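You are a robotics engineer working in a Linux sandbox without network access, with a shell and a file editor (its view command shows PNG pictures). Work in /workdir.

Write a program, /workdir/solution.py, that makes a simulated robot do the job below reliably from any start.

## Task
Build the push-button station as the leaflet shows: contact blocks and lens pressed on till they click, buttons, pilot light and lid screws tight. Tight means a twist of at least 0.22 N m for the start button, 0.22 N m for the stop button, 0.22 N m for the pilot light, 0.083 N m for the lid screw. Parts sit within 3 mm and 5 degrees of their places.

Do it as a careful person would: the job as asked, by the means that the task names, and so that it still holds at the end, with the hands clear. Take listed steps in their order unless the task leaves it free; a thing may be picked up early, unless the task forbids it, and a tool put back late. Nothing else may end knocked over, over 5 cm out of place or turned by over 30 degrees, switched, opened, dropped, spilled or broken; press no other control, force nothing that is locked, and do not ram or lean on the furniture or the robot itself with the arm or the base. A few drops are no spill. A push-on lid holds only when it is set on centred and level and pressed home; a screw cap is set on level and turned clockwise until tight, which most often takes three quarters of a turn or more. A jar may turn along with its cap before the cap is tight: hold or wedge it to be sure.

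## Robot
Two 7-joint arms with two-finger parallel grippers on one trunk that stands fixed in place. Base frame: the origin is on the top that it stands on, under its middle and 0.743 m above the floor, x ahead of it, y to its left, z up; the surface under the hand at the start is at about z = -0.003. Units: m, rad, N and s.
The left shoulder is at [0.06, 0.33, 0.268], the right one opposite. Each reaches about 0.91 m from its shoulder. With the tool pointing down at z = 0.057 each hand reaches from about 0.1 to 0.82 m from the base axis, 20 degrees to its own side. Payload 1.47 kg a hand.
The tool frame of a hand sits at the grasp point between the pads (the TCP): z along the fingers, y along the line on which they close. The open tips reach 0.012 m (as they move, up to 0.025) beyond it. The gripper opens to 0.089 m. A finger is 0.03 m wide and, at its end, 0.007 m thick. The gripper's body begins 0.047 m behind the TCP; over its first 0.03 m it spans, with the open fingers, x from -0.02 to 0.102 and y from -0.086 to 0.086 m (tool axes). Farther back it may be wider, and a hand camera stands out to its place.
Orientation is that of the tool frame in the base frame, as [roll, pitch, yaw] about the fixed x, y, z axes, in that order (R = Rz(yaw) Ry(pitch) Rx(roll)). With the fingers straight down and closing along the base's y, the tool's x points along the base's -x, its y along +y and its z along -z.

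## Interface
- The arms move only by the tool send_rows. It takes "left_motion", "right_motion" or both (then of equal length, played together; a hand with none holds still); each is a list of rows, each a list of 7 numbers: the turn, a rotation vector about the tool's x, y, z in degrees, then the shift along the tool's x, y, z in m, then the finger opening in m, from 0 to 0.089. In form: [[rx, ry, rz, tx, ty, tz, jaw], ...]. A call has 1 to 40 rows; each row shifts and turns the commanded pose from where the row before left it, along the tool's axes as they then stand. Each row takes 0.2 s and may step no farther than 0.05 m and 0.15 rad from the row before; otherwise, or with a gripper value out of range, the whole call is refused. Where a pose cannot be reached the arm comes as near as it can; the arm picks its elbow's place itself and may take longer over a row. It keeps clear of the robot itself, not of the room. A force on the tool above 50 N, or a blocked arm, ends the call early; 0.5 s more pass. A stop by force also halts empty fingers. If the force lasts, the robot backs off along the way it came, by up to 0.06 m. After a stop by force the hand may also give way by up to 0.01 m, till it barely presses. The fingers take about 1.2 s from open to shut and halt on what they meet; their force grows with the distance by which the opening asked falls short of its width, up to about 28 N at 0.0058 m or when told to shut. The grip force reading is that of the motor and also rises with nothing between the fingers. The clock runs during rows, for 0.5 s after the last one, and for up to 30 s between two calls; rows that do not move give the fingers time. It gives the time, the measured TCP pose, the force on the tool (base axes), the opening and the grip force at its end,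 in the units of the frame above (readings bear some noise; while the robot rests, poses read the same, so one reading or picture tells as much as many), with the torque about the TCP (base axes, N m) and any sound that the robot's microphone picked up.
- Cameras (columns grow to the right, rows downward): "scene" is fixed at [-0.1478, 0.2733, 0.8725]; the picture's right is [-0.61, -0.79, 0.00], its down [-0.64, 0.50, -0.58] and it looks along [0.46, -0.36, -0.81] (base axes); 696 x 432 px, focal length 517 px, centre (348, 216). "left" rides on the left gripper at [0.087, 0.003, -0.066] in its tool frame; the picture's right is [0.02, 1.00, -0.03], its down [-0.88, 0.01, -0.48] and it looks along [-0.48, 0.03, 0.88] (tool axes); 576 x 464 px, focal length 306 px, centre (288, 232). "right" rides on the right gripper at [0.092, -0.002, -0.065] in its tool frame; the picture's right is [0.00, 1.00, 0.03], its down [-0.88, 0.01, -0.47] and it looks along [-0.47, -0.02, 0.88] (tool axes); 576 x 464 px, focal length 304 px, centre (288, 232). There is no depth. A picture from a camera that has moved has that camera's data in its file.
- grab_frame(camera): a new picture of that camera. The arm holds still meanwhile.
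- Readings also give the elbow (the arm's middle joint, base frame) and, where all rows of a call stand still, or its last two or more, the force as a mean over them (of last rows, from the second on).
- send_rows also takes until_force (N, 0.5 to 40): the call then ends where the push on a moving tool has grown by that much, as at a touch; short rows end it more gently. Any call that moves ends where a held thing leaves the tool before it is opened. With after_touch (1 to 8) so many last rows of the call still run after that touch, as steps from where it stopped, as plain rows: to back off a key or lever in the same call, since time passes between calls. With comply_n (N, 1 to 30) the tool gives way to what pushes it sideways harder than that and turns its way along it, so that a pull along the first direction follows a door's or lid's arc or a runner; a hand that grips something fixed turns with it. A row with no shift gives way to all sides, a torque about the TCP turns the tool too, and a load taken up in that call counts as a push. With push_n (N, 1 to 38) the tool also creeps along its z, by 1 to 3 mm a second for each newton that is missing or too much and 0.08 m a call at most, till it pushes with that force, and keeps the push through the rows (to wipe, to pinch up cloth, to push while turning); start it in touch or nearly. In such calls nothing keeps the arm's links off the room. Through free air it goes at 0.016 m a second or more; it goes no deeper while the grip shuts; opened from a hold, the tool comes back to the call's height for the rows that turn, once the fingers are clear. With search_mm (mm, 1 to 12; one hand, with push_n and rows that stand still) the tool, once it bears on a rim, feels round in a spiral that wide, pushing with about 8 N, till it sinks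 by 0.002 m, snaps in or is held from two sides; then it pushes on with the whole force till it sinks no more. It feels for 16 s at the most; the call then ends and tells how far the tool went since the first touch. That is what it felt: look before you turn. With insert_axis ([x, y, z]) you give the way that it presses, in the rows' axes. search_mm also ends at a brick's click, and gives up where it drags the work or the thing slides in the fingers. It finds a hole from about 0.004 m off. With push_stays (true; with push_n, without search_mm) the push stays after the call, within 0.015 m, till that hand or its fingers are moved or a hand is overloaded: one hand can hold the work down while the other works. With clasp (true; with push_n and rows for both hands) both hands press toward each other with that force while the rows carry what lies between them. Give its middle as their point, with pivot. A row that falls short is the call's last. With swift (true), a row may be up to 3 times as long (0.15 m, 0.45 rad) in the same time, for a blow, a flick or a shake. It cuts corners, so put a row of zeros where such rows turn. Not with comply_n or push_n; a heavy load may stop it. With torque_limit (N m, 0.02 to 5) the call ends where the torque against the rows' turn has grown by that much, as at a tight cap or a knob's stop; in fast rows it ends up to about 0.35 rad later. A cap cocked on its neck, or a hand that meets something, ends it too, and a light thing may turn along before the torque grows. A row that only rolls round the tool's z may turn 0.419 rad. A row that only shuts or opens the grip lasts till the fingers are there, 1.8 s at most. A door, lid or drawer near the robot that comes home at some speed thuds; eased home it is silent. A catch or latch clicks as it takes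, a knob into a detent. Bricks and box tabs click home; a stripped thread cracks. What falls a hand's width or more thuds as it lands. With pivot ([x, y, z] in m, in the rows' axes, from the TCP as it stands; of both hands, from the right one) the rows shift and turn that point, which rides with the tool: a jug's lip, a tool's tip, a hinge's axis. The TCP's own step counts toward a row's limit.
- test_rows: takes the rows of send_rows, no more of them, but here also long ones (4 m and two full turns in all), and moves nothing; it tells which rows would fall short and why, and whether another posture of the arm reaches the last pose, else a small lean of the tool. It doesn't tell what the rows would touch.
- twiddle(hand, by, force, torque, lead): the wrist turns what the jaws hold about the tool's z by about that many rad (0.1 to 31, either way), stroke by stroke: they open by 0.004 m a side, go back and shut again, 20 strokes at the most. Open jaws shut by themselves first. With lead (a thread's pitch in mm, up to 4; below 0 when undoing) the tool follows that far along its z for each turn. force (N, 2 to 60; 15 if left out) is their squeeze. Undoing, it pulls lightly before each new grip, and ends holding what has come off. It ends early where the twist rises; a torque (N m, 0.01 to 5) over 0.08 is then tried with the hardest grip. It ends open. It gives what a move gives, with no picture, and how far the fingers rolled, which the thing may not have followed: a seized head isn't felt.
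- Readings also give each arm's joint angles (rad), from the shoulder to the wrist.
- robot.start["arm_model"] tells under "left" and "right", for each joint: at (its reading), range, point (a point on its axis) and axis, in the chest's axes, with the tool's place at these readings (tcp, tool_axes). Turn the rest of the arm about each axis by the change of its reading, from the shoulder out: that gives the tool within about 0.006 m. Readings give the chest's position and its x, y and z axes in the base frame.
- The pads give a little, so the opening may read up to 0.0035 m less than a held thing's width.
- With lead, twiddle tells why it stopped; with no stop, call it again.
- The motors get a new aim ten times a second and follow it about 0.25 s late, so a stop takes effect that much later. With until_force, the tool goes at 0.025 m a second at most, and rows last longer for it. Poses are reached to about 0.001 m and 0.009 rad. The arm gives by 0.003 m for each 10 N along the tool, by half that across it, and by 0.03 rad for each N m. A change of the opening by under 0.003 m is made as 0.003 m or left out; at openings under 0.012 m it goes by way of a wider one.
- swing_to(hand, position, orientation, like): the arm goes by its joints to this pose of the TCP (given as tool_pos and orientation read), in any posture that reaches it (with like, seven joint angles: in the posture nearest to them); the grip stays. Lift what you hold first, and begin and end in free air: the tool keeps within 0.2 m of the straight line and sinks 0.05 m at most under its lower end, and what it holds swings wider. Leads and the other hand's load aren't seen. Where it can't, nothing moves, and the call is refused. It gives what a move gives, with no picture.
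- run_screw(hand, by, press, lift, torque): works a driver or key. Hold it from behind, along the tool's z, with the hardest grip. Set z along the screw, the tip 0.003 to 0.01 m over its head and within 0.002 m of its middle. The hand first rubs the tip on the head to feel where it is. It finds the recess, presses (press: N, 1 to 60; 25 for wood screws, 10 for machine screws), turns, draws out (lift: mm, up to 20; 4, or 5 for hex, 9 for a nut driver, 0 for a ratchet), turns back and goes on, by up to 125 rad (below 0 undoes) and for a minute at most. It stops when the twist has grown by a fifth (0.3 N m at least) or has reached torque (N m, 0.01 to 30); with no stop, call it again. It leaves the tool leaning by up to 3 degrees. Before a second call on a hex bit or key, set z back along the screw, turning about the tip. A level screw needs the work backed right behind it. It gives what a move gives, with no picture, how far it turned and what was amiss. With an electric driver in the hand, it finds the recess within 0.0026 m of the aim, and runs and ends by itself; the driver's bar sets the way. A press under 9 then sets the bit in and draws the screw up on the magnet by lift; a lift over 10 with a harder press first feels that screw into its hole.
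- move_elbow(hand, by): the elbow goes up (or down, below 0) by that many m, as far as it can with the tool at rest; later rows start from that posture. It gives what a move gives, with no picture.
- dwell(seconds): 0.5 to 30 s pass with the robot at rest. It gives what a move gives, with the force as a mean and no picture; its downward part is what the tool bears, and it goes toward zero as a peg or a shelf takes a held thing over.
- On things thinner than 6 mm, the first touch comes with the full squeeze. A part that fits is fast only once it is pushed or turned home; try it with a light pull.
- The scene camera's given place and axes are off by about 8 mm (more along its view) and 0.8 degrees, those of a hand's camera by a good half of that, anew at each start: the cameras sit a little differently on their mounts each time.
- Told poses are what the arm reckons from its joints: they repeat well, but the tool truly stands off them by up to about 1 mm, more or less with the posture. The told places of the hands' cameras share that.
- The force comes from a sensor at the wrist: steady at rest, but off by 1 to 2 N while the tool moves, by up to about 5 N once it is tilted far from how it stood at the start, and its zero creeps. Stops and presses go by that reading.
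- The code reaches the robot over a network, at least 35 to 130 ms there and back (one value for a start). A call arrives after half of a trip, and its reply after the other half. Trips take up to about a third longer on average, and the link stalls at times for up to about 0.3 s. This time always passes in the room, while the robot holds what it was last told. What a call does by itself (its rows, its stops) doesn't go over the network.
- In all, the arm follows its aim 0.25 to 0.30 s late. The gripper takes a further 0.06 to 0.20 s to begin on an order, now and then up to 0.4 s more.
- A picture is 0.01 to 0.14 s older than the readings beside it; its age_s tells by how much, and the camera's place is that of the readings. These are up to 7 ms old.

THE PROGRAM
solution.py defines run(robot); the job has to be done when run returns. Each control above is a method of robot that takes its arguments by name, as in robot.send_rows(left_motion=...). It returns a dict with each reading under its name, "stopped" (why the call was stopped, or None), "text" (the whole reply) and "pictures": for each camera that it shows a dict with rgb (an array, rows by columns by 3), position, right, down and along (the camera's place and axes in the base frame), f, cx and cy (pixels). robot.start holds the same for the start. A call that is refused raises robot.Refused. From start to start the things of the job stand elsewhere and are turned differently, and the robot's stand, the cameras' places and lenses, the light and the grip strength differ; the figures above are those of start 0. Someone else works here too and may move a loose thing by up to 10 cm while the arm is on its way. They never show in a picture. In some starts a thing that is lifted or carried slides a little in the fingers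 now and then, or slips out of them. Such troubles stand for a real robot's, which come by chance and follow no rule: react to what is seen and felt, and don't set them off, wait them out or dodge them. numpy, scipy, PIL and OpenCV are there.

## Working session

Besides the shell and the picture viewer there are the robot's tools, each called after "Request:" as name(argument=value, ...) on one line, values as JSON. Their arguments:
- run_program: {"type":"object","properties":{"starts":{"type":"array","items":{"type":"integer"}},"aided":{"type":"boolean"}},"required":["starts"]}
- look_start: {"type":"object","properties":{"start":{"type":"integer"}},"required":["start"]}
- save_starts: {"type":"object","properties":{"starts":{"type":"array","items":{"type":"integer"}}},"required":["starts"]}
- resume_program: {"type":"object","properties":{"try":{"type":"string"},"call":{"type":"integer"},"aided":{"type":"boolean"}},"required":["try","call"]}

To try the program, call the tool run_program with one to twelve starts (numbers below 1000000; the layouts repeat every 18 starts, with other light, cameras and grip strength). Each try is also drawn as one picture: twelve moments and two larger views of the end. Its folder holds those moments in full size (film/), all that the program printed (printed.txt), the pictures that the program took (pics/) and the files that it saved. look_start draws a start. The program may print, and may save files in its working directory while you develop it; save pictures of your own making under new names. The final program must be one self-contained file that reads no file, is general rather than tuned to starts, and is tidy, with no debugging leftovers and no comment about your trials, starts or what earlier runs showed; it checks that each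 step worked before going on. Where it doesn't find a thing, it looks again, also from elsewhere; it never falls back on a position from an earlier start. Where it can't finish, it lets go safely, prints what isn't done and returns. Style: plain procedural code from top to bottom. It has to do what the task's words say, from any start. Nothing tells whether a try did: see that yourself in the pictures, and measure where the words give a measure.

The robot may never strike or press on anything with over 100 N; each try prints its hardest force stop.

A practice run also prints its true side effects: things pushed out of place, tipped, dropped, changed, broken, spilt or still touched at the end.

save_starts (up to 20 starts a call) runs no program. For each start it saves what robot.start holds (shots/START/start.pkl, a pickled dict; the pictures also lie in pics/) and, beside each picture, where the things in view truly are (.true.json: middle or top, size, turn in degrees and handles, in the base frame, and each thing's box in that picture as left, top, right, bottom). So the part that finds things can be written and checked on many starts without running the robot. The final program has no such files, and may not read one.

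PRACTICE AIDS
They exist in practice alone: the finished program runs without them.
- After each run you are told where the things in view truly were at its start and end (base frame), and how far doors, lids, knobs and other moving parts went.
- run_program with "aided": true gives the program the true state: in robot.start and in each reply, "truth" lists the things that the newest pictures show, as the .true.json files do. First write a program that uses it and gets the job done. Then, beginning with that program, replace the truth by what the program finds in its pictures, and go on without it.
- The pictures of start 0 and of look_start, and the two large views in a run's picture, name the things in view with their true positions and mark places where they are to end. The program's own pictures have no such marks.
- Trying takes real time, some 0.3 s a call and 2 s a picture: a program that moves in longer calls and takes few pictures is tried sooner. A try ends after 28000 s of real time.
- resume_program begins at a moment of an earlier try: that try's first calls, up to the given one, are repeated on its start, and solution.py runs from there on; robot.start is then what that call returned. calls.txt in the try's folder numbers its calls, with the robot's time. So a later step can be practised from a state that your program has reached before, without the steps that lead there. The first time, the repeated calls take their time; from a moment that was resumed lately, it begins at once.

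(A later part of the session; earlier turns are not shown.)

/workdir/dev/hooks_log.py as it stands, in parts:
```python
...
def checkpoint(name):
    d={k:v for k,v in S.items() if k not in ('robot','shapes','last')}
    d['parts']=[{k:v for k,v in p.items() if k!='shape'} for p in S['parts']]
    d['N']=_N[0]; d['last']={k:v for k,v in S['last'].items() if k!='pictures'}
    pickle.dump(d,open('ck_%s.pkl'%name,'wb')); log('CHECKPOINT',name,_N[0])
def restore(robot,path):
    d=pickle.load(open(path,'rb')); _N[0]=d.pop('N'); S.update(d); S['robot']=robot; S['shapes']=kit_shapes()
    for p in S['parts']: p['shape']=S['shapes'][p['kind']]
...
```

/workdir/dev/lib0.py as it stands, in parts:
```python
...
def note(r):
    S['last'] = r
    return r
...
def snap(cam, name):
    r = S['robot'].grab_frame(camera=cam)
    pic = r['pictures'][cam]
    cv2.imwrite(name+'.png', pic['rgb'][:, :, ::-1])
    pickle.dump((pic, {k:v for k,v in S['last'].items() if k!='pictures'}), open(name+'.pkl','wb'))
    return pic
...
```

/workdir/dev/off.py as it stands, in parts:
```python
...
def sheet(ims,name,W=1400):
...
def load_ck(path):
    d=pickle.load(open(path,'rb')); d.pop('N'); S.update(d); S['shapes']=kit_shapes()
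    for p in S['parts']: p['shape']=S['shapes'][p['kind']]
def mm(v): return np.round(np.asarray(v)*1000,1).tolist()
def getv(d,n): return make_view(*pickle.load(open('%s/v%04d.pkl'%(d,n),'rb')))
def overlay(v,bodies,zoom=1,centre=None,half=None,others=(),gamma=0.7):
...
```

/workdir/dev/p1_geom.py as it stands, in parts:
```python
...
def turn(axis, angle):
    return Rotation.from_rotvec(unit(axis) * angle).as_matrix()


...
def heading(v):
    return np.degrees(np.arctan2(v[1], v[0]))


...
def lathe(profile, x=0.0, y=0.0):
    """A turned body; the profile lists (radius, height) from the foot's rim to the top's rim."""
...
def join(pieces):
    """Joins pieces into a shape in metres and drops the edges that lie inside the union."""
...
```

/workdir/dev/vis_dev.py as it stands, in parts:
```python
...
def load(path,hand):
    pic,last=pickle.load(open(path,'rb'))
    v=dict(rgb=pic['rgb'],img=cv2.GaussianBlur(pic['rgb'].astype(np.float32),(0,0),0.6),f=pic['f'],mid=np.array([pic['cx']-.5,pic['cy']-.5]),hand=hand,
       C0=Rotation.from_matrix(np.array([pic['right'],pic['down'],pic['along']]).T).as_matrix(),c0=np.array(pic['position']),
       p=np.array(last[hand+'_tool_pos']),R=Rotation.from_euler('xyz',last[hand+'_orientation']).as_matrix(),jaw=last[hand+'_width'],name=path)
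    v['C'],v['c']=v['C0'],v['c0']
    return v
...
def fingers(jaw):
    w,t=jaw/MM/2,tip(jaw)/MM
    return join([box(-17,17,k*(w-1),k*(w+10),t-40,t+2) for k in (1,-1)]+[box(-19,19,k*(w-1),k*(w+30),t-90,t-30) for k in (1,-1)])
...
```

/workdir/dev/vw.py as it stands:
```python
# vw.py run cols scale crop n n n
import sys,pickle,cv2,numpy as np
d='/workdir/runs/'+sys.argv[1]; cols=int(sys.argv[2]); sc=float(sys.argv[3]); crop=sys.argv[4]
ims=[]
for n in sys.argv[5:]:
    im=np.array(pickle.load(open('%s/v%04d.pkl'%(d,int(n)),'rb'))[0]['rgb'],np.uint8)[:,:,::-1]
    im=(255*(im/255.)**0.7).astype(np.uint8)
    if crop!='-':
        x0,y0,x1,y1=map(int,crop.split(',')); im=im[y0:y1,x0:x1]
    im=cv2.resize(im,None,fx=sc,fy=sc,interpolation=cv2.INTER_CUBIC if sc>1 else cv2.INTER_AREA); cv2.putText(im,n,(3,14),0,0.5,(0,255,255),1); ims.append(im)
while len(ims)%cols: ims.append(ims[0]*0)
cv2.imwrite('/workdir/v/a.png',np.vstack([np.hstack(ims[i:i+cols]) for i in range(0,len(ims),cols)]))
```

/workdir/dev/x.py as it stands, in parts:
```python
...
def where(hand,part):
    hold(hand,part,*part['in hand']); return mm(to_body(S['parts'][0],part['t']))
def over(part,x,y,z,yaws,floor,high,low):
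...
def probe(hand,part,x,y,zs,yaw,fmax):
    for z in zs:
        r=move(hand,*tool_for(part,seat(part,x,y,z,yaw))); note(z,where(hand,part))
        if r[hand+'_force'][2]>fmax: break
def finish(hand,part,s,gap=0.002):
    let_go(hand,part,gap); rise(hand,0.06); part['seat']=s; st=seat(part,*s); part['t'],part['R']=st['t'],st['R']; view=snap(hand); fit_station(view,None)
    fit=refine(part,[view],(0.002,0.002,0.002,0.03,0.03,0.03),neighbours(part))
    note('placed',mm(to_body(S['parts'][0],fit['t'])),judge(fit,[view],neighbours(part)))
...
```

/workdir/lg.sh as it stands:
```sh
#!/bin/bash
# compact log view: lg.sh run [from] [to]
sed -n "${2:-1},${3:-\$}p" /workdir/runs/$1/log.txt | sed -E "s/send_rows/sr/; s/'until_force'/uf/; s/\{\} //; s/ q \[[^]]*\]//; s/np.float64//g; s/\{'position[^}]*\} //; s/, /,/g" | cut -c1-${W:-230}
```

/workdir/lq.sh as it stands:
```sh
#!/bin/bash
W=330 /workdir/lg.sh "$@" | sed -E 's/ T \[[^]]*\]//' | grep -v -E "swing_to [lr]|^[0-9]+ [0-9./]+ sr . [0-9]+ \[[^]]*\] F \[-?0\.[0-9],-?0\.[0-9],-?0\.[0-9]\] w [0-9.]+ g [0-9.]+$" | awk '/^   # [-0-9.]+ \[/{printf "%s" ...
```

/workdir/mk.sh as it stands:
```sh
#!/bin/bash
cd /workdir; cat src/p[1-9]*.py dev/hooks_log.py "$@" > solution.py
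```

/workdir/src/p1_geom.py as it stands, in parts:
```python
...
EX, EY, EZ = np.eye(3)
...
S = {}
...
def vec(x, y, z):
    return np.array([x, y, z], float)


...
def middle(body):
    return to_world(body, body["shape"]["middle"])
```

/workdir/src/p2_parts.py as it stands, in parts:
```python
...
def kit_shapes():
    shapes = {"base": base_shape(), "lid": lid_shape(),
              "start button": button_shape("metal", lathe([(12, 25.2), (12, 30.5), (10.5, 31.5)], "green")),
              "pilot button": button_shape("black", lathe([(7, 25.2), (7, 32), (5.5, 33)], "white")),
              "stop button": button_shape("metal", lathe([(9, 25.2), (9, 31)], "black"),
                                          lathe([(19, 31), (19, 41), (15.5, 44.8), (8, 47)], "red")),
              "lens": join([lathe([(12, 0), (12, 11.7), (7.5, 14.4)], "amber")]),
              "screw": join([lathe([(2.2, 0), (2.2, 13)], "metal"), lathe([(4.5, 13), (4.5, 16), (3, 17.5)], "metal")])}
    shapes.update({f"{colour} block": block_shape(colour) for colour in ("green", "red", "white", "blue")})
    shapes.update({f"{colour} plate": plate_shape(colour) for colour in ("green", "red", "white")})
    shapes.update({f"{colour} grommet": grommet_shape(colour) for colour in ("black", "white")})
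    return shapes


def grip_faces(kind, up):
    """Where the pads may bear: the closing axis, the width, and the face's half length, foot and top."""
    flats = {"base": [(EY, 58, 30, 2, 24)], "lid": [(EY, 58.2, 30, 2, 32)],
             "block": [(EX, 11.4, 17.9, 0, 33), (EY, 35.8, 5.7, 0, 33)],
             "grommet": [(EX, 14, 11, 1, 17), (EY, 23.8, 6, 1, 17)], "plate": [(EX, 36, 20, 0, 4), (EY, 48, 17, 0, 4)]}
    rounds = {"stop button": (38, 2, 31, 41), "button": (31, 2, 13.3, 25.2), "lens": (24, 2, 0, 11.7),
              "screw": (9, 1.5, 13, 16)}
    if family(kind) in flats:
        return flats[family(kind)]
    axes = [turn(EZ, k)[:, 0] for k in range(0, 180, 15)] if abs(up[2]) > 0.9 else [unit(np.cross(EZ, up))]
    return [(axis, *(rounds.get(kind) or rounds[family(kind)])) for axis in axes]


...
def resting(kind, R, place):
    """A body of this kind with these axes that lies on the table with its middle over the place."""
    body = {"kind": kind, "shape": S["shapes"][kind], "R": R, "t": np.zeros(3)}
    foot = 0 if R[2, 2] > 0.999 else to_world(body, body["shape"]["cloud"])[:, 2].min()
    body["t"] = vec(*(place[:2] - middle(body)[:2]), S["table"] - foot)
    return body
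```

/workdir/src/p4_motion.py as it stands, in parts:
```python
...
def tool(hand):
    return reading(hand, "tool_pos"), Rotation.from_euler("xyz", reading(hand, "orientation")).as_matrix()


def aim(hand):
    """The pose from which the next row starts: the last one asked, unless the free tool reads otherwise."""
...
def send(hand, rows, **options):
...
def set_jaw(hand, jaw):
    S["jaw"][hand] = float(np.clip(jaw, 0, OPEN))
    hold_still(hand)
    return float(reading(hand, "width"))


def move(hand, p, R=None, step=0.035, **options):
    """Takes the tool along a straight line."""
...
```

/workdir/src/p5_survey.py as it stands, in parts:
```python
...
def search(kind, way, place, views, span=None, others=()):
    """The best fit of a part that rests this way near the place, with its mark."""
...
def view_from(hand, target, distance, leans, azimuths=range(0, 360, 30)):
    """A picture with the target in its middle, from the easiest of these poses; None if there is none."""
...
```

View /workdir/v/a.png

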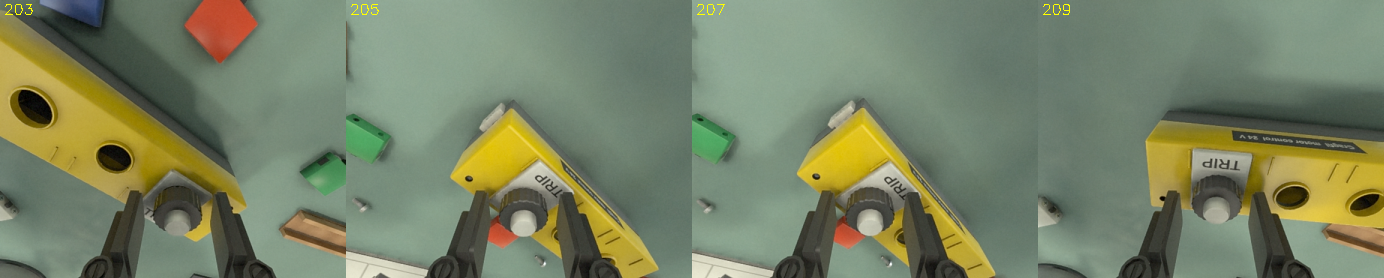

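```bash
cd /workdir
cat > dev/e8.py <<'E'
def roll(hand,deg,step,**o):
    n=int(np.ceil(abs(deg)/step)); p,R=aim(hand); S['aim'][hand]=(p,R@turn(EZ,deg))
    return send(hand,[[0,0,deg/n,0,0,0,S['jaw'][hand]]]*n,**o)
def run(robot):
    restore(robot,'/workdir/runs/021_start0/ck_button.pkl')
    hand='right'; part=S['parts'][14]
    p0=tool(hand)[0].copy()
    move(hand,p0); set_jaw(hand,0.037)
    roll(hand,-150,23)
    for k in range(6):
        set_jaw(hand,0); move(hand,p0-EZ*0.004)
        r=roll(hand,300,12,torque_limit=0.08); note(where(hand,part))
        p0[2]=tool(hand)[0][2]
        if r['stopped']: break
        move(hand,p0); set_jaw(hand,0.037); roll(hand,-300,23); snap(hand)
    move(hand,p0-EZ*0.007)
    checkpoint('tw')
    for k in range(25):
        r=roll(hand,3,3); note(heading(tool(hand)[1][:,0]).round(1))
        if abs(r[hand+'_wrist_torque'][2])>0.7: break
    snap(hand)
E
./mk.sh dev/x.py dev/e8.py
```

```text
(no output)
```

Request:
resume_program(try="021_start0", call=200)

```text
start 0: the program ran to its end; ended at 322 s after 33 calls; force stops 0; side effects: st pilot is still touched; picture: runs/023_start0/film.png
truly, at the start (base frame, m): button box base middle [0.339, -0.104, 0.024], turned -98.0 degrees; cable grommet middle [0.334, 0.081, 0.006], turned -97.0 degrees; blanking grommet middle [0.457, -0.252, 0.006], turned -76.0 degrees; button box lid middle [0.373, 0.236, 0.015], turned -158.0 degrees; green legend plate middle [0.515, -0.371, -0.001], turned 177.0 degrees; red legend plate middle [0.384, -0.471, -0.001], turned -113.0 degrees; white legend plate middle [0.262, -0.249, -0.001], turned -119.0 degrees; green contact block middle [0.375, -0.3, 0.003], turned 163.0 degrees; green contact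 block middle [0.223, 0.121, 0.003], turned 79.0 degrees; red contact block middle [0.477, 0.1, 0.003], turned 89.0 degrees; red contact block middle [0.445, -0.141, 0.003], turned 160.0 degrees; white contact block middle [0.186, 0.012, 0.003], turned 127.0 degrees; blue contact block middle [0.429, -0.046, 0.003], turned -178.0 degrees; start button middle [0.209, -0.556, 0.013], turned -30.0 degrees; stop button middle [0.431, -0.365, 0.014], turned -80.0 degrees; pilot light middle [0.159, -0.406, 0.013], turned 155.0 degrees
truly, at the end (base frame, m): button box base middle [0.347, -0.099, 0.024], turned -104.0 degrees; cable grommet middle [0.361, -0.003, 0.012], turned -104.0 degrees; blanking grommet middle [0.315, -0.19, 0.012], turned 77.0 degrees; button box lid middle [0.347, -0.099, 0.039], turned -104.0 degrees; red legend plate middle [0.384, -0.471, -0.001], turned -113.0 degrees; white legend plate middle [0.333, -0.148, 0.056], turned -107.0 degrees; green contact block middle [0.375, -0.3, 0.003], turned 163.0 degrees; red contact block middle [0.477, 0.1, 0.003], turned 89.0 degrees; red contact block middle [0.445, -0.141, 0.003], turned 160.0 degrees; white contact block middle [0.186, 0.012, 0.003], turned 127.0 degrees; blue contact block middle [0.429, -0.046, 0.003], turned -178.0 degrees; stop button middle [0.431, -0.365, 0.014], turned -80.0 degrees; pilot light middle [0.34, -0.153, 0.068], turned -9.0 degrees; lid screw middle [0.48, -0.07, 0.001], turned -171.0 degrees; lid screw middle [0.464, -0.302, 0.001], turned -61.0 degrees; button station leaflet middle [0.661, -0.215, 0.134], turned -90.0 degrees
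```

```bash
cd /workdir; W=260 ./lg.sh 023_start0; python dev/vw.py 023_start0 4 1 128,164,448,464 $(grep snap runs/023_start0/log.txt | cut -d' ' -f1)
```

```text
201 287.4/3 sr r 1 [337.4,-154.8,94.6] F [-0.3,0.1,10.8] T [-0.03,-0.03,0.0] w 0.03 g 28.1
202 288.8/4 sr r 1 [337.2,-154.9,94.5] F [0.1,0.7,-0.5] T [-0.1,0.03,0.0] w 0.0369 g 0.0
203 290.8/7 sr r 7 [334.8,-156.3,88.0] F [0.2,-0.3,0.0] T [-0.07,0.02,0.0] w 0.0369 g 0.1
204 291.9/9 sr r 1 [334.7,-156.3,88.0] F [-0.1,0.0,0.0] T [-0.06,0.03,0.0] w 0.0344 g 28.2
205 292.7/10 sr r 1 [336.0,-155.2,87.4] F [-1.5,-1.5,7.9] T [-0.13,0.05,0.01] w 0.0344 g 28.7
206 301.8/27 sr r 25 {'torque_limit': 0.08} [336.4,-155.7,87.8] F [-0.6,0.4,1.2] T [-0.08,0.03,0.0] w 0.0344 g 27.8 stopped in row 23 (right hand): the torque grew by the amount asked; the commanded pose is now the measured one
   # [52.2,5.4,54.1]
207 302.6/29 sr r 1 [337.1,-155.4,87.2] F [-2.6,-2.5,14.4] T [-0.14,0.07,0.02] w 0.0344 g 27.8
CHECKPOINT tw 207
208 303.5/30 sr r 1 [337.2,-155.5,87.1] F [-2.7,-1.8,15.3] T [-0.09,0.07,0.03] w 0.0344 g 27.4
   # -89.4
209 304.4/32 sr r 1 [337.3,-155.6,87.0] F [-2.8,-2.1,15.8] T [-0.08,0.09,0.05] w 0.0344 g 28.1
   # -92.5
210 305.1/33 sr r 1 [337.1,-155.7,87.0] F [-3.3,-2.2,15.7] T [-0.09,0.06,0.01] w 0.0344 g 28.3
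   # -95.5
211 305.9/35 sr r 1 [337.2,-155.7,87.1] F [-2.9,-2.0,15.6] T [-0.11,0.1,0.02] w 0.0344 g 27.2
   # -98.3
212 306.7/36 sr r 1 [337.1,-155.7,87.1] F [-2.6,-2.1,15.3] T [-0.12,0.11,0.02] w 0.0344 g 28.3
   # -101.4
213 307.4/38 sr r 1 [337.1,-155.7,87.0] F [-2.8,-2.4,15.3] T [-0.07,0.08,0.04] w 0.0344 g 27.9
   # -104.3
214 308.2/39 sr r 1 [336.9,-155.9,87.0] F [-2.2,-2.0,13.3] T [-0.07,0.08,0.05] w 0.0344 g 28.3
   # -107.4
215 309.0/40 sr r 1 [337.4,-155.4,87.1] F [-3.1,-3.1,15.8] T [-0.02,0.12,0.07] w 0.0344 g 27.9
   # -110.3
216 309.8/42 sr r 1 [337.3,-155.3,87.0] F [-2.9,-2.6,15.4] T [-0.05,0.08,0.05] w 0.0344 g 28.3
   # -113.5
217 310.5/43 sr r 1 [337.4,-155.3,87.1] F [-3.1,-2.7,16.1] T [-0.05,0.08,0.04] w 0.0344 g 27.8
   # -116.4
218 311.3/45 sr r 1 [337.3,-155.3,87.1] F [-3.0,-2.4,16.0] T [-0.07,0.11,0.04] w 0.0344 g 28.2
   # -119.4
219 312.1/46 sr r 1 [337.4,-155.3,87.1] F [-3.3,-2.0,15.5] T [-0.08,0.03,0.03] w 0.0344 g 27.9
   # -122.3
220 312.9/48 sr r 1 [337.3,-155.3,87.0] F [-3.5,-2.0,15.5] T [-0.06,0.06,0.03] w 0.0344 g 28.3
   # -125.2
221 313.6/50 sr r 1 [337.1,-155.4,87.0] F [-3.3,-2.1,15.9] T [-0.09,0.09,0.02] w 0.0344 g 27.7
   # -128.4
222 314.4/51 sr r 1 [337.3,-155.3,87.0] F [-3.3,-2.3,15.2] T [-0.06,0.08,0.0] w 0.0344 g 28.6
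   # -131.3
223 315.2/53 sr r 1 [337.1,-155.4,86.8] F [-3.2,-2.3,15.3] T [-0.09,0.08,0.02] w 0.0344 g 27.7
   # -134.5
224 315.9/55 sr r 1 [337.0,-155.3,86.9] F [-2.0,-1.2,13.2] T [-0.09,0.08,0.05] w 0.0344 g 28.0
   # -137.4
225 316.7/56 sr r 1 [336.9,-155.3,87.0] F [-1.9,-1.7,12.9] T [-0.04,0.08,0.05] w 0.0344 g 28.1
   # -140.5
226 317.5/58 sr r 1 [336.9,-155.4,86.9] F [-2.5,-1.4,13.3] T [-0.06,0.01,0.03] w 0.0344 g 27.7
   # -143.3
227 318.2/60 sr r 1 [336.8,-155.3,87.0] F [-2.4,-2.2,12.7] T [0.02,-0.02,0.02] w 0.0344 g 28.3
   # -146.3
228 319.0/62 sr r 1 [336.8,-155.3,86.9] F [-3.3,-2.1,15.8] T [-0.12,0.02,0.04] w 0.0344 g 27.8
   # -149.3
229 319.9/64 sr r 1 [337.1,-155.2,86.9] F [-2.3,-1.2,12.9] T [-0.08,-0.03,0.03] w 0.0344 g 27.9
   # -152.6
230 320.7/65 sr r 1 [337.5,-154.7,86.6] F [-2.9,-0.7,13.4] T [-0.09,-0.06,0.03] w 0.0344 g 27.5
   # -155.3
231 321.4/67 sr r 1 [337.6,-154.7,86.6] F [-2.6,0.3,13.0] T [-0.06,-0.01,0.03] w 0.0344 g 27.7
   # -158.3
232 322.2/68 sr r 1 [337.5,-154.4,86.6] F [-2.0,0.6,13.4] T [-0.04,0.05,0.03] w 0.0344 g 27.8
   # -161.5
233 snap right 69
```

View /workdir/v/a.png

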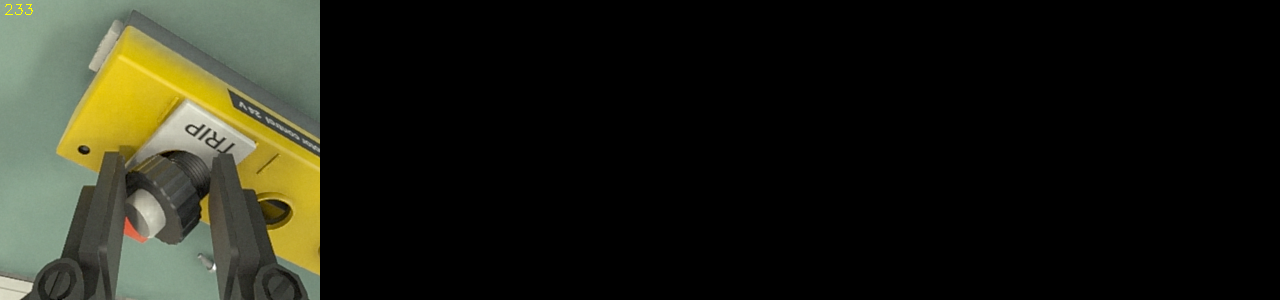

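```bash
cd /workdir; grep -E "^(179|180|181) " runs/021_start0/log.txt | cut -c1-150
python - <<'E'
s=open('/workdir/dev/hooks_log.py').read()
s=s.replace("S['robot']=robot; S['shapes']=kit_shapes()","S['robot']=robot; S['shapes']=kit_shapes(); S['last']={**S['last'],**robot.start}; S['aim']={}")
open('/workdir/dev/hooks_log.py','w').write(s)
E
cat > dev/e8.py <<'E'
def roll(hand,deg,step,**o):
    n=int(np.ceil(abs(deg)/step)); p,R=aim(hand); S['aim'][hand]=(p,R@turn(EZ,deg))
    return send(hand,[[0,0,deg/n,0,0,0,S['jaw'][hand]]]*n,**o)
def run(robot):
    restore(robot,'/workdir/runs/021_start0/ck_plate.pkl'); _N[0]=180; S['working']='right'; S['table']=S['level']['right']; S['jaw']['right']=0.04
    part=S['parts'][14]; part.update(resting(part['kind'],np.eye(3),vec(0.338,0.098,0)))
    hand,yaw=over(part,52,4,48.7,range(0,360,30),14.5,100,61); snap(hand)
    probe(hand,part,52,4,[60,57,54,53],yaw,5); snap(hand)
    p0=tool(hand)[0].copy()
    move(hand,p0); set_jaw(hand,0.037)
    roll(hand,-150,23)
    for k in range(6):
        set_jaw(hand,0); move(hand,p0-EZ*0.003)
        r=roll(hand,300,12,torque_limit=0.08); note(where(hand,part))
        p0[2]=tool(hand)[0][2]
        if r['stopped']: break
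        move(hand,p0); set_jaw(hand,0.037); roll(hand,-300,23); snap(hand)
    move(hand,p0-EZ*0.007)
    checkpoint('tw')
    for k in range(20):
        r=roll(hand,3,3); note(heading(tool(hand)[1][:,0]).round(1))
        if abs(r[hand+'_wrist_torque'][2])>0.7: break
    snap(hand)
E
./mk.sh dev/x.py dev/e8.py
```

```text
179 263.3/267 send_rows r 1 {} [341.7, 102.8, 28.0] F [0.0, 0.2, -0.6] T [-0.06, 0.02, 0.0] w 0.0392 g 0.0 q [1.0, 0.7, 0.0, 1.5, -0.0, 1.3, -0.0]
180 264.6/267 send_rows r 3 {} [341.1, 101.8, 87.9] F [-0.2, 0.1, -0.4] T [-0.04, -0.01, 0.01] w 0.0392 g 0.1 q [1.0, 0.6, 0.0, 1.5, -0.0, 1.4, -0.0]
181 269.5/272 send_rows r 4 {} [339.0, 98.9, 100.0] F [0.1, 0.1, -0.2] T [-0.02, 0.02, 0.0] w 0.0392 g 0.1 q [1.0, 0.3, 0.0, 2.0, -0.0, 0.8, -0.0]
```

Request:
resume_program(try="021_start0", call=180)

```text
start 0: the program ran to its end; ended at 350 s after 66 calls; force stops 0; side effects: st plate white is still touched; st pilot is still touched; picture: runs/024_start0/film.png
truly, at the start (base frame, m): button box base middle [0.339, -0.104, 0.024], turned -98.0 degrees; cable grommet middle [0.334, 0.081, 0.006], turned -97.0 degrees; blanking grommet middle [0.457, -0.252, 0.006], turned -76.0 degrees; button box lid middle [0.373, 0.236, 0.015], turned -158.0 degrees; green legend plate middle [0.515, -0.371, -0.001], turned 177.0 degrees; red legend plate middle [0.384, -0.471, -0.001], turned -113.0 degrees; white legend plate middle [0.262, -0.249, -0.001], turned -119.0 degrees; green contact block middle [0.375, -0.3, 0.003], turned 163.0 degrees; green contact block middle [0.223, 0.121, 0.003], turned 79.0 degrees; red contact block middle [0.477, 0.1, 0.003], turned 89.0 degrees; red contact block middle [0.445, -0.141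, 0.003], turned 160.0 degrees; white contact block middle [0.186, 0.012, 0.003], turned 127.0 degrees; blue contact block middle [0.429, -0.046, 0.003], turned -178.0 degrees; start button middle [0.209, -0.556, 0.013], turned -30.0 degrees; stop button middle [0.431, -0.365, 0.014], turned -80.0 degrees; pilot light middle [0.159, -0.406, 0.013], turned 155.0 degrees
truly, at the end (base frame, m): button box base middle [0.364, -0.109, 0.024], turned -123.0 degrees; cable grommet middle [0.409, -0.023, 0.012], turned -123.0 degrees; blanking grommet middle [0.304, -0.185, 0.012], turned 57.0 degrees; button box lid middle [0.364, -0.109, 0.039], turned -123.0 degrees; green legend plate middle [0.515, -0.371, -0.001], turned 177.0 degrees; red legend plate middle [0.384, -0.471, -0.001], turned -113.0 degrees; white legend plate middle [0.333, -0.15, 0.056], turned -126.0 degrees; green contact block middle [0.375, -0.3, 0.003], turned 163.0 degrees; red contact block middle [0.445, -0.141, 0.003], turned 160.0 degrees; white contact block middle [0.186, 0.012, 0.003], turned 127.0 degrees; blue contact block middle [0.451, -0.061, 0.003], turned 167.0 degrees; stop button middle [0.431, -0.365, 0.014], turned -80.0 degrees; pilot light middle [0.34, -0.154, 0.061], turned -37.0 degrees; lid screw middle [0.48, -0.07, 0.001], turned -171.0 degrees; lid screw middle [0.464, -0.302, 0.001], turned -61.0 degrees; button station leaflet middle [0.661, -0.215, 0.134], turned -90.0 degrees
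```

```bash
cd /workdir; W=200 ./lg.sh 024_start0 | awk '/^   # /{printf "%s",$0; next}{printf "\n%s",$0}' | sed -E 's/ g [0-9.]+//' | tail -n +11; python dev/vw.py 024_start0 4 1 128,164,448,464 $(grep snap runs/024_start0/log.txt | cut -d' ' -f1)
```

```text
190 278.1/63 sr r 1 [335.0,-156.3,108.1] F [-0.4,0.1,-0.8] T [-0.02,-0.05,0.0] w 0.03
191 279.1/64 sr r 2 {uf: 8} [335.4,-155.7,96.7] F [0.1,0.8,-0.3] T [-0.12,0.02,0.0] w 0.03
192 snap right 64
193 280.0/65 sr r 1 [335.4,-155.3,93.5] F [0.0,0.3,-0.3] T [-0.05,0.01,0.0] w 0.03   # 60 [51.1,4.1,60.4]
194 280.7/66 sr r 1 [335.2,-156.1,90.3] F [0.0,0.4,-0.1] T [-0.06,0.01,0.0] w 0.03   # 57 [52.1,3.5,57.2]
195 281.5/67 sr r 1 [335.3,-156.1,87.0] F [-0.1,0.5,-0.7] T [-0.06,-0.02,0.0] w 0.03   # 54 [52.0,3.6,53.8]
196 282.3/68 sr r 1 [335.0,-156.2,86.6] F [-0.1,0.4,-1.4] T [-0.09,0.01,0.0] w 0.03   # 53 [52.1,3.8,53.3]
197 snap right 68
198 283.1/69 sr r 1 [335.1,-156.2,86.6] F [0.1,0.4,-0.9] T [-0.11,0.06,0.0] w 0.03
199 284.1/70 sr r 1 [335.2,-156.1,86.7] F [0.1,0.4,0.1] T [-0.06,0.04,0.0] w 0.0369
200 286.1/71 sr r 7 [335.4,-156.0,87.1] F [-0.1,0.3,0.1] T [-0.05,0.0,-0.01] w 0.0369
201 287.2/72 sr r 1 [335.4,-155.9,87.2] F [0.1,0.7,0.5] T [-0.08,0.02,0.02] w 0.03
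202 288.0/73 sr r 1 [335.7,-155.9,87.1] F [-2.5,-0.6,9.5] T [-0.11,0.16,0.01] w 0.03
203 294.8/84 sr r 25 {'torque_limit': 0.08} [336.1,-155.9,85.7] F [-0.6,1.0,3.5] T [-0.07,0.04,0.03] w 0.03   # [52.2,5.1,52.4]
204 295.6/85 sr r 1 [335.1,-156.0,85.9] F [0.6,0.4,-0.2] T [-0.09,-0.03,-0.02] w 0.03
205 296.7/85 sr r 1 [335.2,-156.1,85.8] F [0.2,0.5,-0.6] T [-0.08,0.04,0.0] w 0.0369
206 300.1/87 sr r 14 [335.3,-156.1,85.4] F [0.2,0.7,-0.4] T [-0.11,0.05,-0.01] w 0.0369
207 snap right 87
208 301.5/89 sr r 1 [335.2,-156.1,85.4] F [0.4,0.5,-0.4] T [-0.08,0.06,-0.02] w 0.03
209 302.3/90 sr r 1 [335.6,-155.8,85.3] F [-1.7,-0.4,7.2] T [-0.1,0.16,-0.02] w 0.03
210 311.1/106 sr r 25 {'torque_limit': 0.08} [335.7,-155.8,84.1] F [0.3,-0.1,3.2] T [-0.14,-0.06,0.03] w 0.03   # [52.3,4.7,50.8]
211 311.8/107 sr r 1 [335.2,-156.7,84.1] F [0.3,0.6,-0.1] T [-0.07,-0.07,0.02] w 0.03
212 312.8/108 sr r 1 [335.2,-156.9,84.0] F [-0.2,0.3,-0.5] T [-0.05,-0.01,0.0] w 0.0369
213 316.2/110 sr r 14 [334.8,-156.3,84.4] F [0.3,0.4,-0.4] T [-0.05,0.06,0.0] w 0.0369
214 snap right 110
215 317.4/112 sr r 1 [334.8,-156.4,83.9] F [-0.1,0.4,-0.4] T [-0.08,0.0,0.03] w 0.03
216 318.2/113 sr r 1 [335.4,-155.7,83.9] F [-2.1,-0.8,6.8] T [-0.12,0.05,0.01] w 0.03
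217 325.0/125 sr r 25 {'torque_limit': 0.08} [336.0,-155.5,82.7] F [-1.2,0.5,3.8] T [0.05,-0.06,0.03] w 0.03   # [51.9,4.9,49.3]
218 325.7/126 sr r 1 [335.5,-156.4,83.0] F [0.0,0.4,-0.1] T [0.06,-0.08,-0.01] w 0.03
219 326.7/127 sr r 1 [335.4,-156.5,82.9] F [0.0,0.2,-0.5] T [-0.04,0.0,0.0] w 0.0369
220 330.1/128 sr r 14 [335.2,-156.6,82.5] F [0.1,0.3,-0.1] T [-0.05,0.02,0.0] w 0.0369
221 snap right 129
222 331.3/130 sr r 1 [335.3,-156.6,82.7] F [0.4,0.3,0.1] T [-0.06,0.03,0.02] w 0.03
223 332.1/131 sr r 1 [335.5,-155.9,82.6] F [-0.6,-2.3,6.8] T [-0.05,0.07,0.02] w 0.03
224 333.6/134 sr r 25 {'torque_limit': 0.08} [336.0,-155.5,82.4] F [0.0,0.1,0.0] T [-0.06,0.01,0.0] w 0.03 stopped in row 4 (right hand): the torque grew by the amount asked; the commanded pose   # [51.5,4.3,49.0]
225 334.4/136 sr r 1 [336.6,-155.3,82.2] F [-4.6,-2.3,16.1] T [-0.18,0.19,0.01] w 0.03
CHECKPOINT tw 225
226 335.1/138 sr r 1 [336.7,-155.2,82.2] F [-2.4,-2.5,15.2] T [-0.22,0.19,0.04] w 0.03   # 132.6
227 335.9/139 sr r 1 [337.0,-155.0,82.2] F [-1.7,-2.2,14.8] T [-0.22,0.22,0.06] w 0.03   # 129.7
228 336.7/141 sr r 1 [337.2,-154.6,82.3] F [-1.3,-2.4,14.7] T [-0.18,0.27,0.08] w 0.03   # 126.6
229 337.5/142 sr r 1 [337.4,-154.6,82.3] F [-0.4,-0.6,13.7] T [-0.24,0.24,0.1] w 0.03   # 123.6
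230 338.2/144 sr r 1 [337.7,-154.6,82.3] F [0.0,-0.7,13.5] T [-0.24,0.26,0.11] w 0.03   # 120.9
231 339.1/146 sr r 1 [338.2,-154.6,82.2] F [0.7,-0.8,13.3] T [-0.25,0.29,0.13] w 0.03   # 117.9
232 339.9/147 sr r 1 [338.7,-154.7,82.2] F [0.6,-1.1,13.4] T [-0.23,0.26,0.14] w 0.03   # 114.8
233 340.6/148 sr r 1 [338.4,-154.4,82.2] F [-0.1,-1.6,13.5] T [-0.19,-0.03,0.14] w 0.03   # 111.6
234 341.4/150 sr r 1 [338.3,-154.8,82.2] F [0.4,-1.7,13.3] T [-0.24,0.27,0.17] w 0.03   # 108.8
235 342.4/152 sr r 1 [338.3,-154.3,82.2] F [0.8,1.3,12.2] T [-0.09,0.17,0.15] w 0.03   # 105.8
236 343.1/153 sr r 1 [338.6,-154.9,82.2] F [1.7,-0.5,12.8] T [-0.26,0.26,0.17] w 0.03   # 102.8
237 343.9/155 sr r 1 [338.4,-154.3,82.2] F [1.0,-1.1,13.3] T [-0.27,0.22,0.18] w 0.03   # 100.1
238 344.7/157 sr r 1 [338.0,-154.3,82.2] F [-0.3,-0.3,13.4] T [-0.14,0.12,0.17] w 0.03   # 96.8
239 345.5/158 sr r 1 [338.8,-154.1,82.5] F [0.6,-0.7,13.5] T [-0.31,0.09,0.19] w 0.03   # 93.8
240 346.2/160 sr r 1 [338.3,-154.0,82.0] F [1.1,-0.4,12.8] T [-0.12,0.1,0.18] w 0.03   # 90.8
241 347.0/162 sr r 1 [338.5,-154.4,82.0] F [1.0,0.0,12.6] T [-0.1,0.13,0.18] w 0.03   # 88.0
242 347.8/164 sr r 1 [338.6,-153.9,82.0] F [0.5,1.5,12.5] T [-0.19,0.16,0.18] w 0.03   # 84.8
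243 348.6/166 sr r 1 [338.7,-154.7,82.1] F [0.7,-0.1,12.8] T [-0.19,-0.03,0.2] w 0.03   # 81.7
244 349.3/168 sr r 1 [338.2,-154.5,82.1] F [1.2,-0.2,12.3] T [-0.23,-0.05,0.22] w 0.03   # 79.1
245 350.1/170 sr r 1 [338.7,-153.9,82.2] F [1.6,0.8,12.0] T [-0.1,0.2,0.23] w 0.03   # 75.9
246 snap right 170
```

View /workdir/v/a.png

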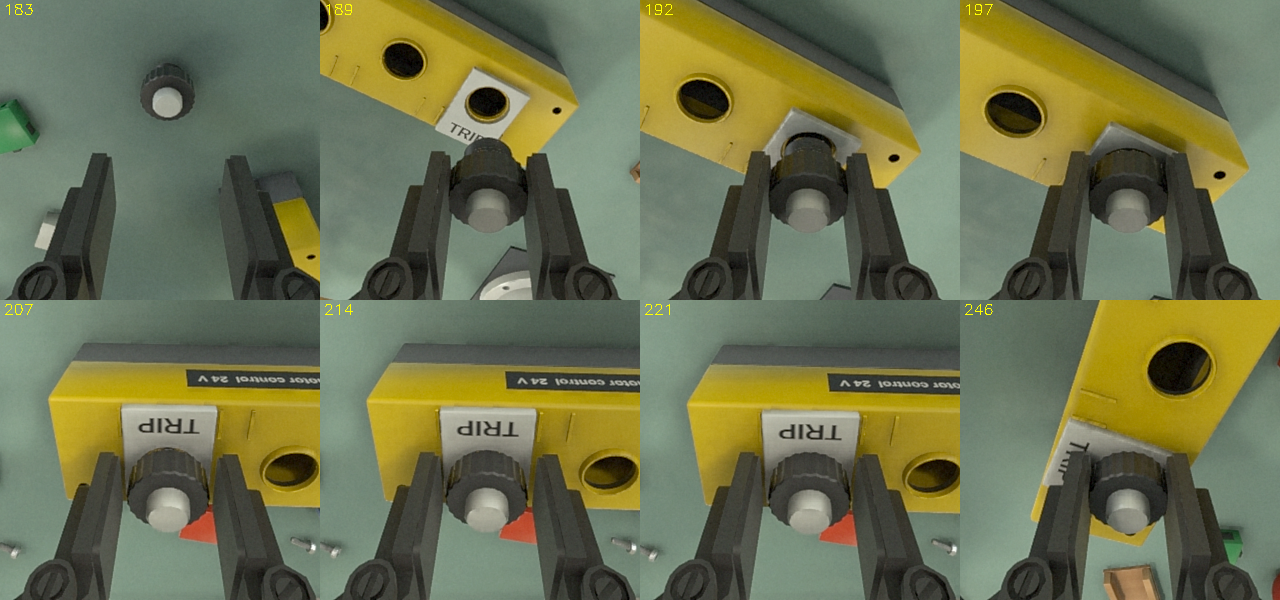

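```bash
cd /workdir
ls shots | tr '\n' ' '; python - <<'E'
import json,glob,numpy as np
for s in range(18):
    d={}
    for f in glob.glob('/workdir/shots/%d/pics/*.true.json'%s):
        j=json.load(open(f))
        for t in (j if isinstance(j,list) else j.get('things',j)):
            d.setdefault(t['name'],t)
    if s==0: print(list(d)); print(d['button box base'])
    out=[]
    for n in d:
        if any(k in n for k in ('box base','screwdriver','leaflet','wood','stand','holder','channel','rack','block of')):
            t=d[n]; out.append((n[-12:],np.round(t.get('middle',t.get('top'))[:2],2).tolist(),t.get('turn')))
    print(s,out)
E
```

```text
0 1 10 11 12 13 14 15 16 17 2 3 4 5 6 7 8 9 ['button box base', 'cable grommet', 'blanking grommet', 'button box lid', 'green legend plate', 'red legend plate', 'white legend plate', 'green contact block', 'red contact block', 'white contact block', 'blue contact block', 'start button', 'stop button', 'pilot light']
{'name': 'button box base', 'centre': [0.339, -0.104, 0.024], 'size': [0.195, 0.057, 0.054], 'yaw': -98.0, 'tilt': 0, 'foot_top_z': [-0.003, 0.051], 'box': [292, 181, 388, 252]}Traceback (most recent call last):
  File "<stdin>", line 12, in <module>
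TypeError: 'NoneType' object is not subscriptable
```

```bash
cd /workdir; python - <<'E'
import json,glob,numpy as np,cv2
ims=[]
for s in range(18):
    d={}
    for f in glob.glob('/workdir/shots/%d/pics/*.true.json'%s):
        j=json.load(open(f))
        for t in (j if isinstance(j,list) else j.get('things',j)):
            d.setdefault((t['name'],tuple(np.round(t['centre'],2))),t)
    im=np.full((330,230,3),255,np.uint8)
    P=lambda p:(int(20+p[0]*250),int(165-p[1]*250))
    for t in d.values():
        c=np.array(t['centre'][:2]); a=np.radians(t['yaw']); R=np.array([[np.cos(a),-np.sin(a)],[np.sin(a),np.cos(a)]])
        pts=np.array([P(c+R@(np.array(t['size'][:2])*k/2)) for k in ([1,1],[1,-1],[-1,-1],[-1,1])])
        col=(0,0,0) if 'base' in t['name'] else (0,200,255) if 'box lid' in t['name'] else (0,0,255) if 'driver' in t['name'] else (180,120,60)
        cv2.fillPoly(im,[pts],col)
        if 'base' in t['name']: print(s,t['centre'][:2],t['yaw'],end=' | ')
    for y in(0.33,-0.33): cv2.circle(im,P((0.06,y)),16,(120,120,120),-1)
    cv2.putText(im,str(s),(3,14),0,0.5,(0,0,0),1); cv2.rectangle(im,(0,0),(229,329),(0,0,0),1); ims.append(im)
cv2.imwrite('v/a.png',np.vstack([np.hstack(ims[i:i+6]) for i in (0,6,12)]))
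E
```

```text
0 [0.339, -0.104] -98.0 | 1 [0.315, 0.086] -82.0 | 2 [0.238, -0.035] 175.0 | 3 [0.371, -0.085] 35.0 | 4 [0.285, -0.188] 9.0 | 5 [0.291, -0.168] -102.0 | 6 [0.406, -0.062] 142.0 | 7 [0.274, 0.199] 168.0 | 8 [0.314, -0.189] -76.0 | 9 [0.157, -0.123] -86.0 | 10 [0.39, -0.099] -58.0 | 11 [0.442, -0.396] 122.0 | 12 [0.375, -0.304] 150.0 | 13 [0.184, -0.054] -114.0 | 14 [0.281, -0.101] -81.0 | 15 [0.173, 0.149] 87.0 | 16 [0.335, 0.038] -85.0 | 17 [0.409, 0.094] -23.0 | 
```

View /workdir/v/a.png

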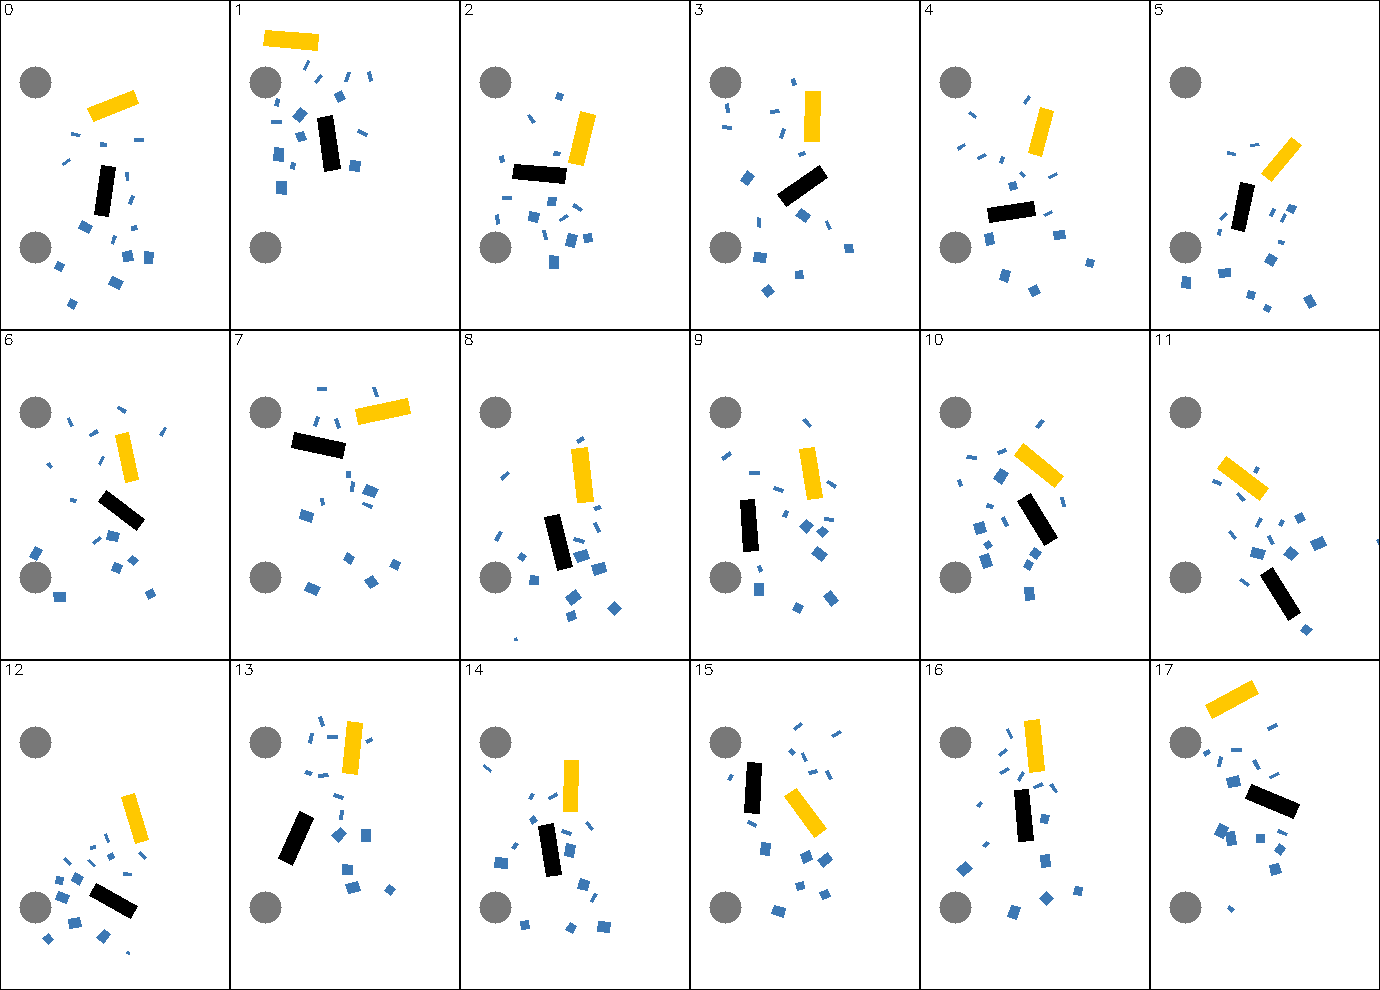

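```bash
cd /workdir; export OMP_NUM_THREADS=1 OPENBLAS_NUM_THREADS=1
python - <<'E'
exec(open('/workdir/dev/off.py').read()); exec(open('/workdir/src/p6_handle.py').read())
load_ck('runs/016_start0/ck_lid.pkl'); S['table']=S['level']['right']-0.0008
v=getv('runs/019_start0',145); v2=getv('runs/020_start0',153); v3=getv('runs/020_start0',155)
f=search('screw',turn(EY,80),vec(0.464,-0.302,0),[v,v3]); print(mm(middle(f)),f['mark'])
g=search('screw',turn(EY,80),vec(0.48,-0.07,0),[v2]); print(mm(middle(g)),g['mark'])
ims=[overlay(w,b,8,middle(k),28,gamma=1) for w,k in ((v,f),(v2,g)) for b in ([],[k])]
ims.append(cv2.resize(v2['rgb'][344:464,200:380],None,fx=3,fy=3,interpolation=cv2.INTER_CUBIC))
sheet(ims,'a',1350)
E
```

```text
[463.6, -301.7, -0.5] 0.4655801429008151
[479.5, -71.8, -0.5] 0.5118663399837156
```

View /workdir/v/a.png

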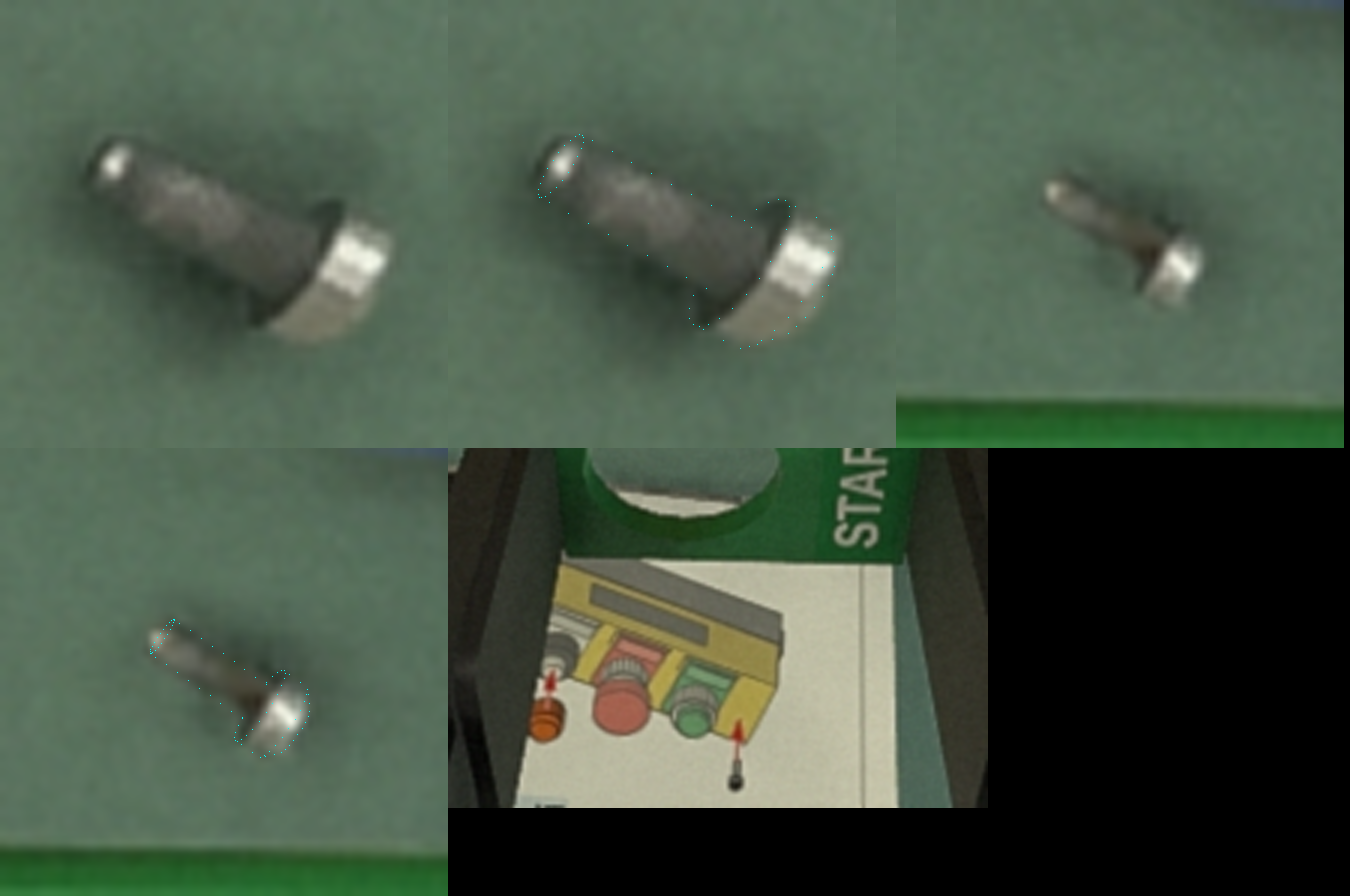

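```bash
cd /workdir; export OMP_NUM_THREADS=1 OPENBLAS_NUM_THREADS=1; python - <<'E'
import glob,pickle,collections,numpy as np
acc=collections.defaultdict(set)
for d in glob.glob('runs/009_*')+['runs/007_start0']:
    T=[t for f in glob.glob(d+'/t*.pkl') for t in pickle.load(open(f,'rb'))]
    s=[t['size'][0] for t in T if 'base' in t['name']][0]/0.2
    for t in T:
        if any(k in t['name'] for k in('screw','lens','stop b','start b','pilot','wood','hold','stand','rail','chan')): acc[t['name']].add((d,tuple(np.array(t['size'])/s*1000),t['tilt']))
for n,v in acc.items(): print(n,len(v),np.mean([a[1] for a in v],0).round(2),sorted({a[2] for a in v}))
E
python - <<'E'
s=open('/workdir/src/p2_parts.py').read()
s=s.replace('''join([lathe([(2.2, 0), (2.2, 13)], "metal"), lathe([(4.5, 13), (4.5, 16), (3, 17.5)], "metal")])''','''join([lathe([(1.4, 0), (2, 1), (2, 13)], "metal"), lathe([(4.2, 13), (4.2, 16)], "metal")])''').replace('"screw": (9, 1.5, 13, 16)','"screw": (8.4, 1.5, 13, 16)')
open('/workdir/src/p2_parts.py','w').write(s)
E
cat > dev/e8.py <<'E'
def run(robot):
    restore(robot,'/workdir/runs/021_start0/ck_plate.pkl'); _N[0]=180; S['working']='right'; S['table']=S['level']['right']; S['jaw']['right']=0.04
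    part=S['parts'][14]; part.update(resting(part['kind'],np.eye(3),vec(0.338,0.098,0)))
    part=S['parts'][16]; part.update(resting('screw',turn(EZ,110)@turn(EY,80),vec(0.464,-0.302,0)))
    v=view_from('right',middle(part),0.14,(0,)); part.update(search('screw',turn(EY,80),middle(part),[v])); note(part['mark'])
    hand,yaw=over(part,90,19,52,range(0,360,15),7,100,59); snap(hand)
    probe(hand,part,90,19,[59,57,56,55,54,53,52,51,50],yaw,2); snap(hand)
    finish(hand,part,(90,19,52,yaw))
    checkpoint('screw')
E
./mk.sh dev/x.py dev/e8.py
```

```text
stop button 13 [37.98 37.98 48.  ] [80]
pilot light 13 [31.03 31.03 33.09] [0]
amber lens 8 [23.98 23.98 14.64] [0]
start button 13 [31.03 31.03 31.57] [0]
lid screw 1 [ 9.42  9.42 17.8 ] [80]
```

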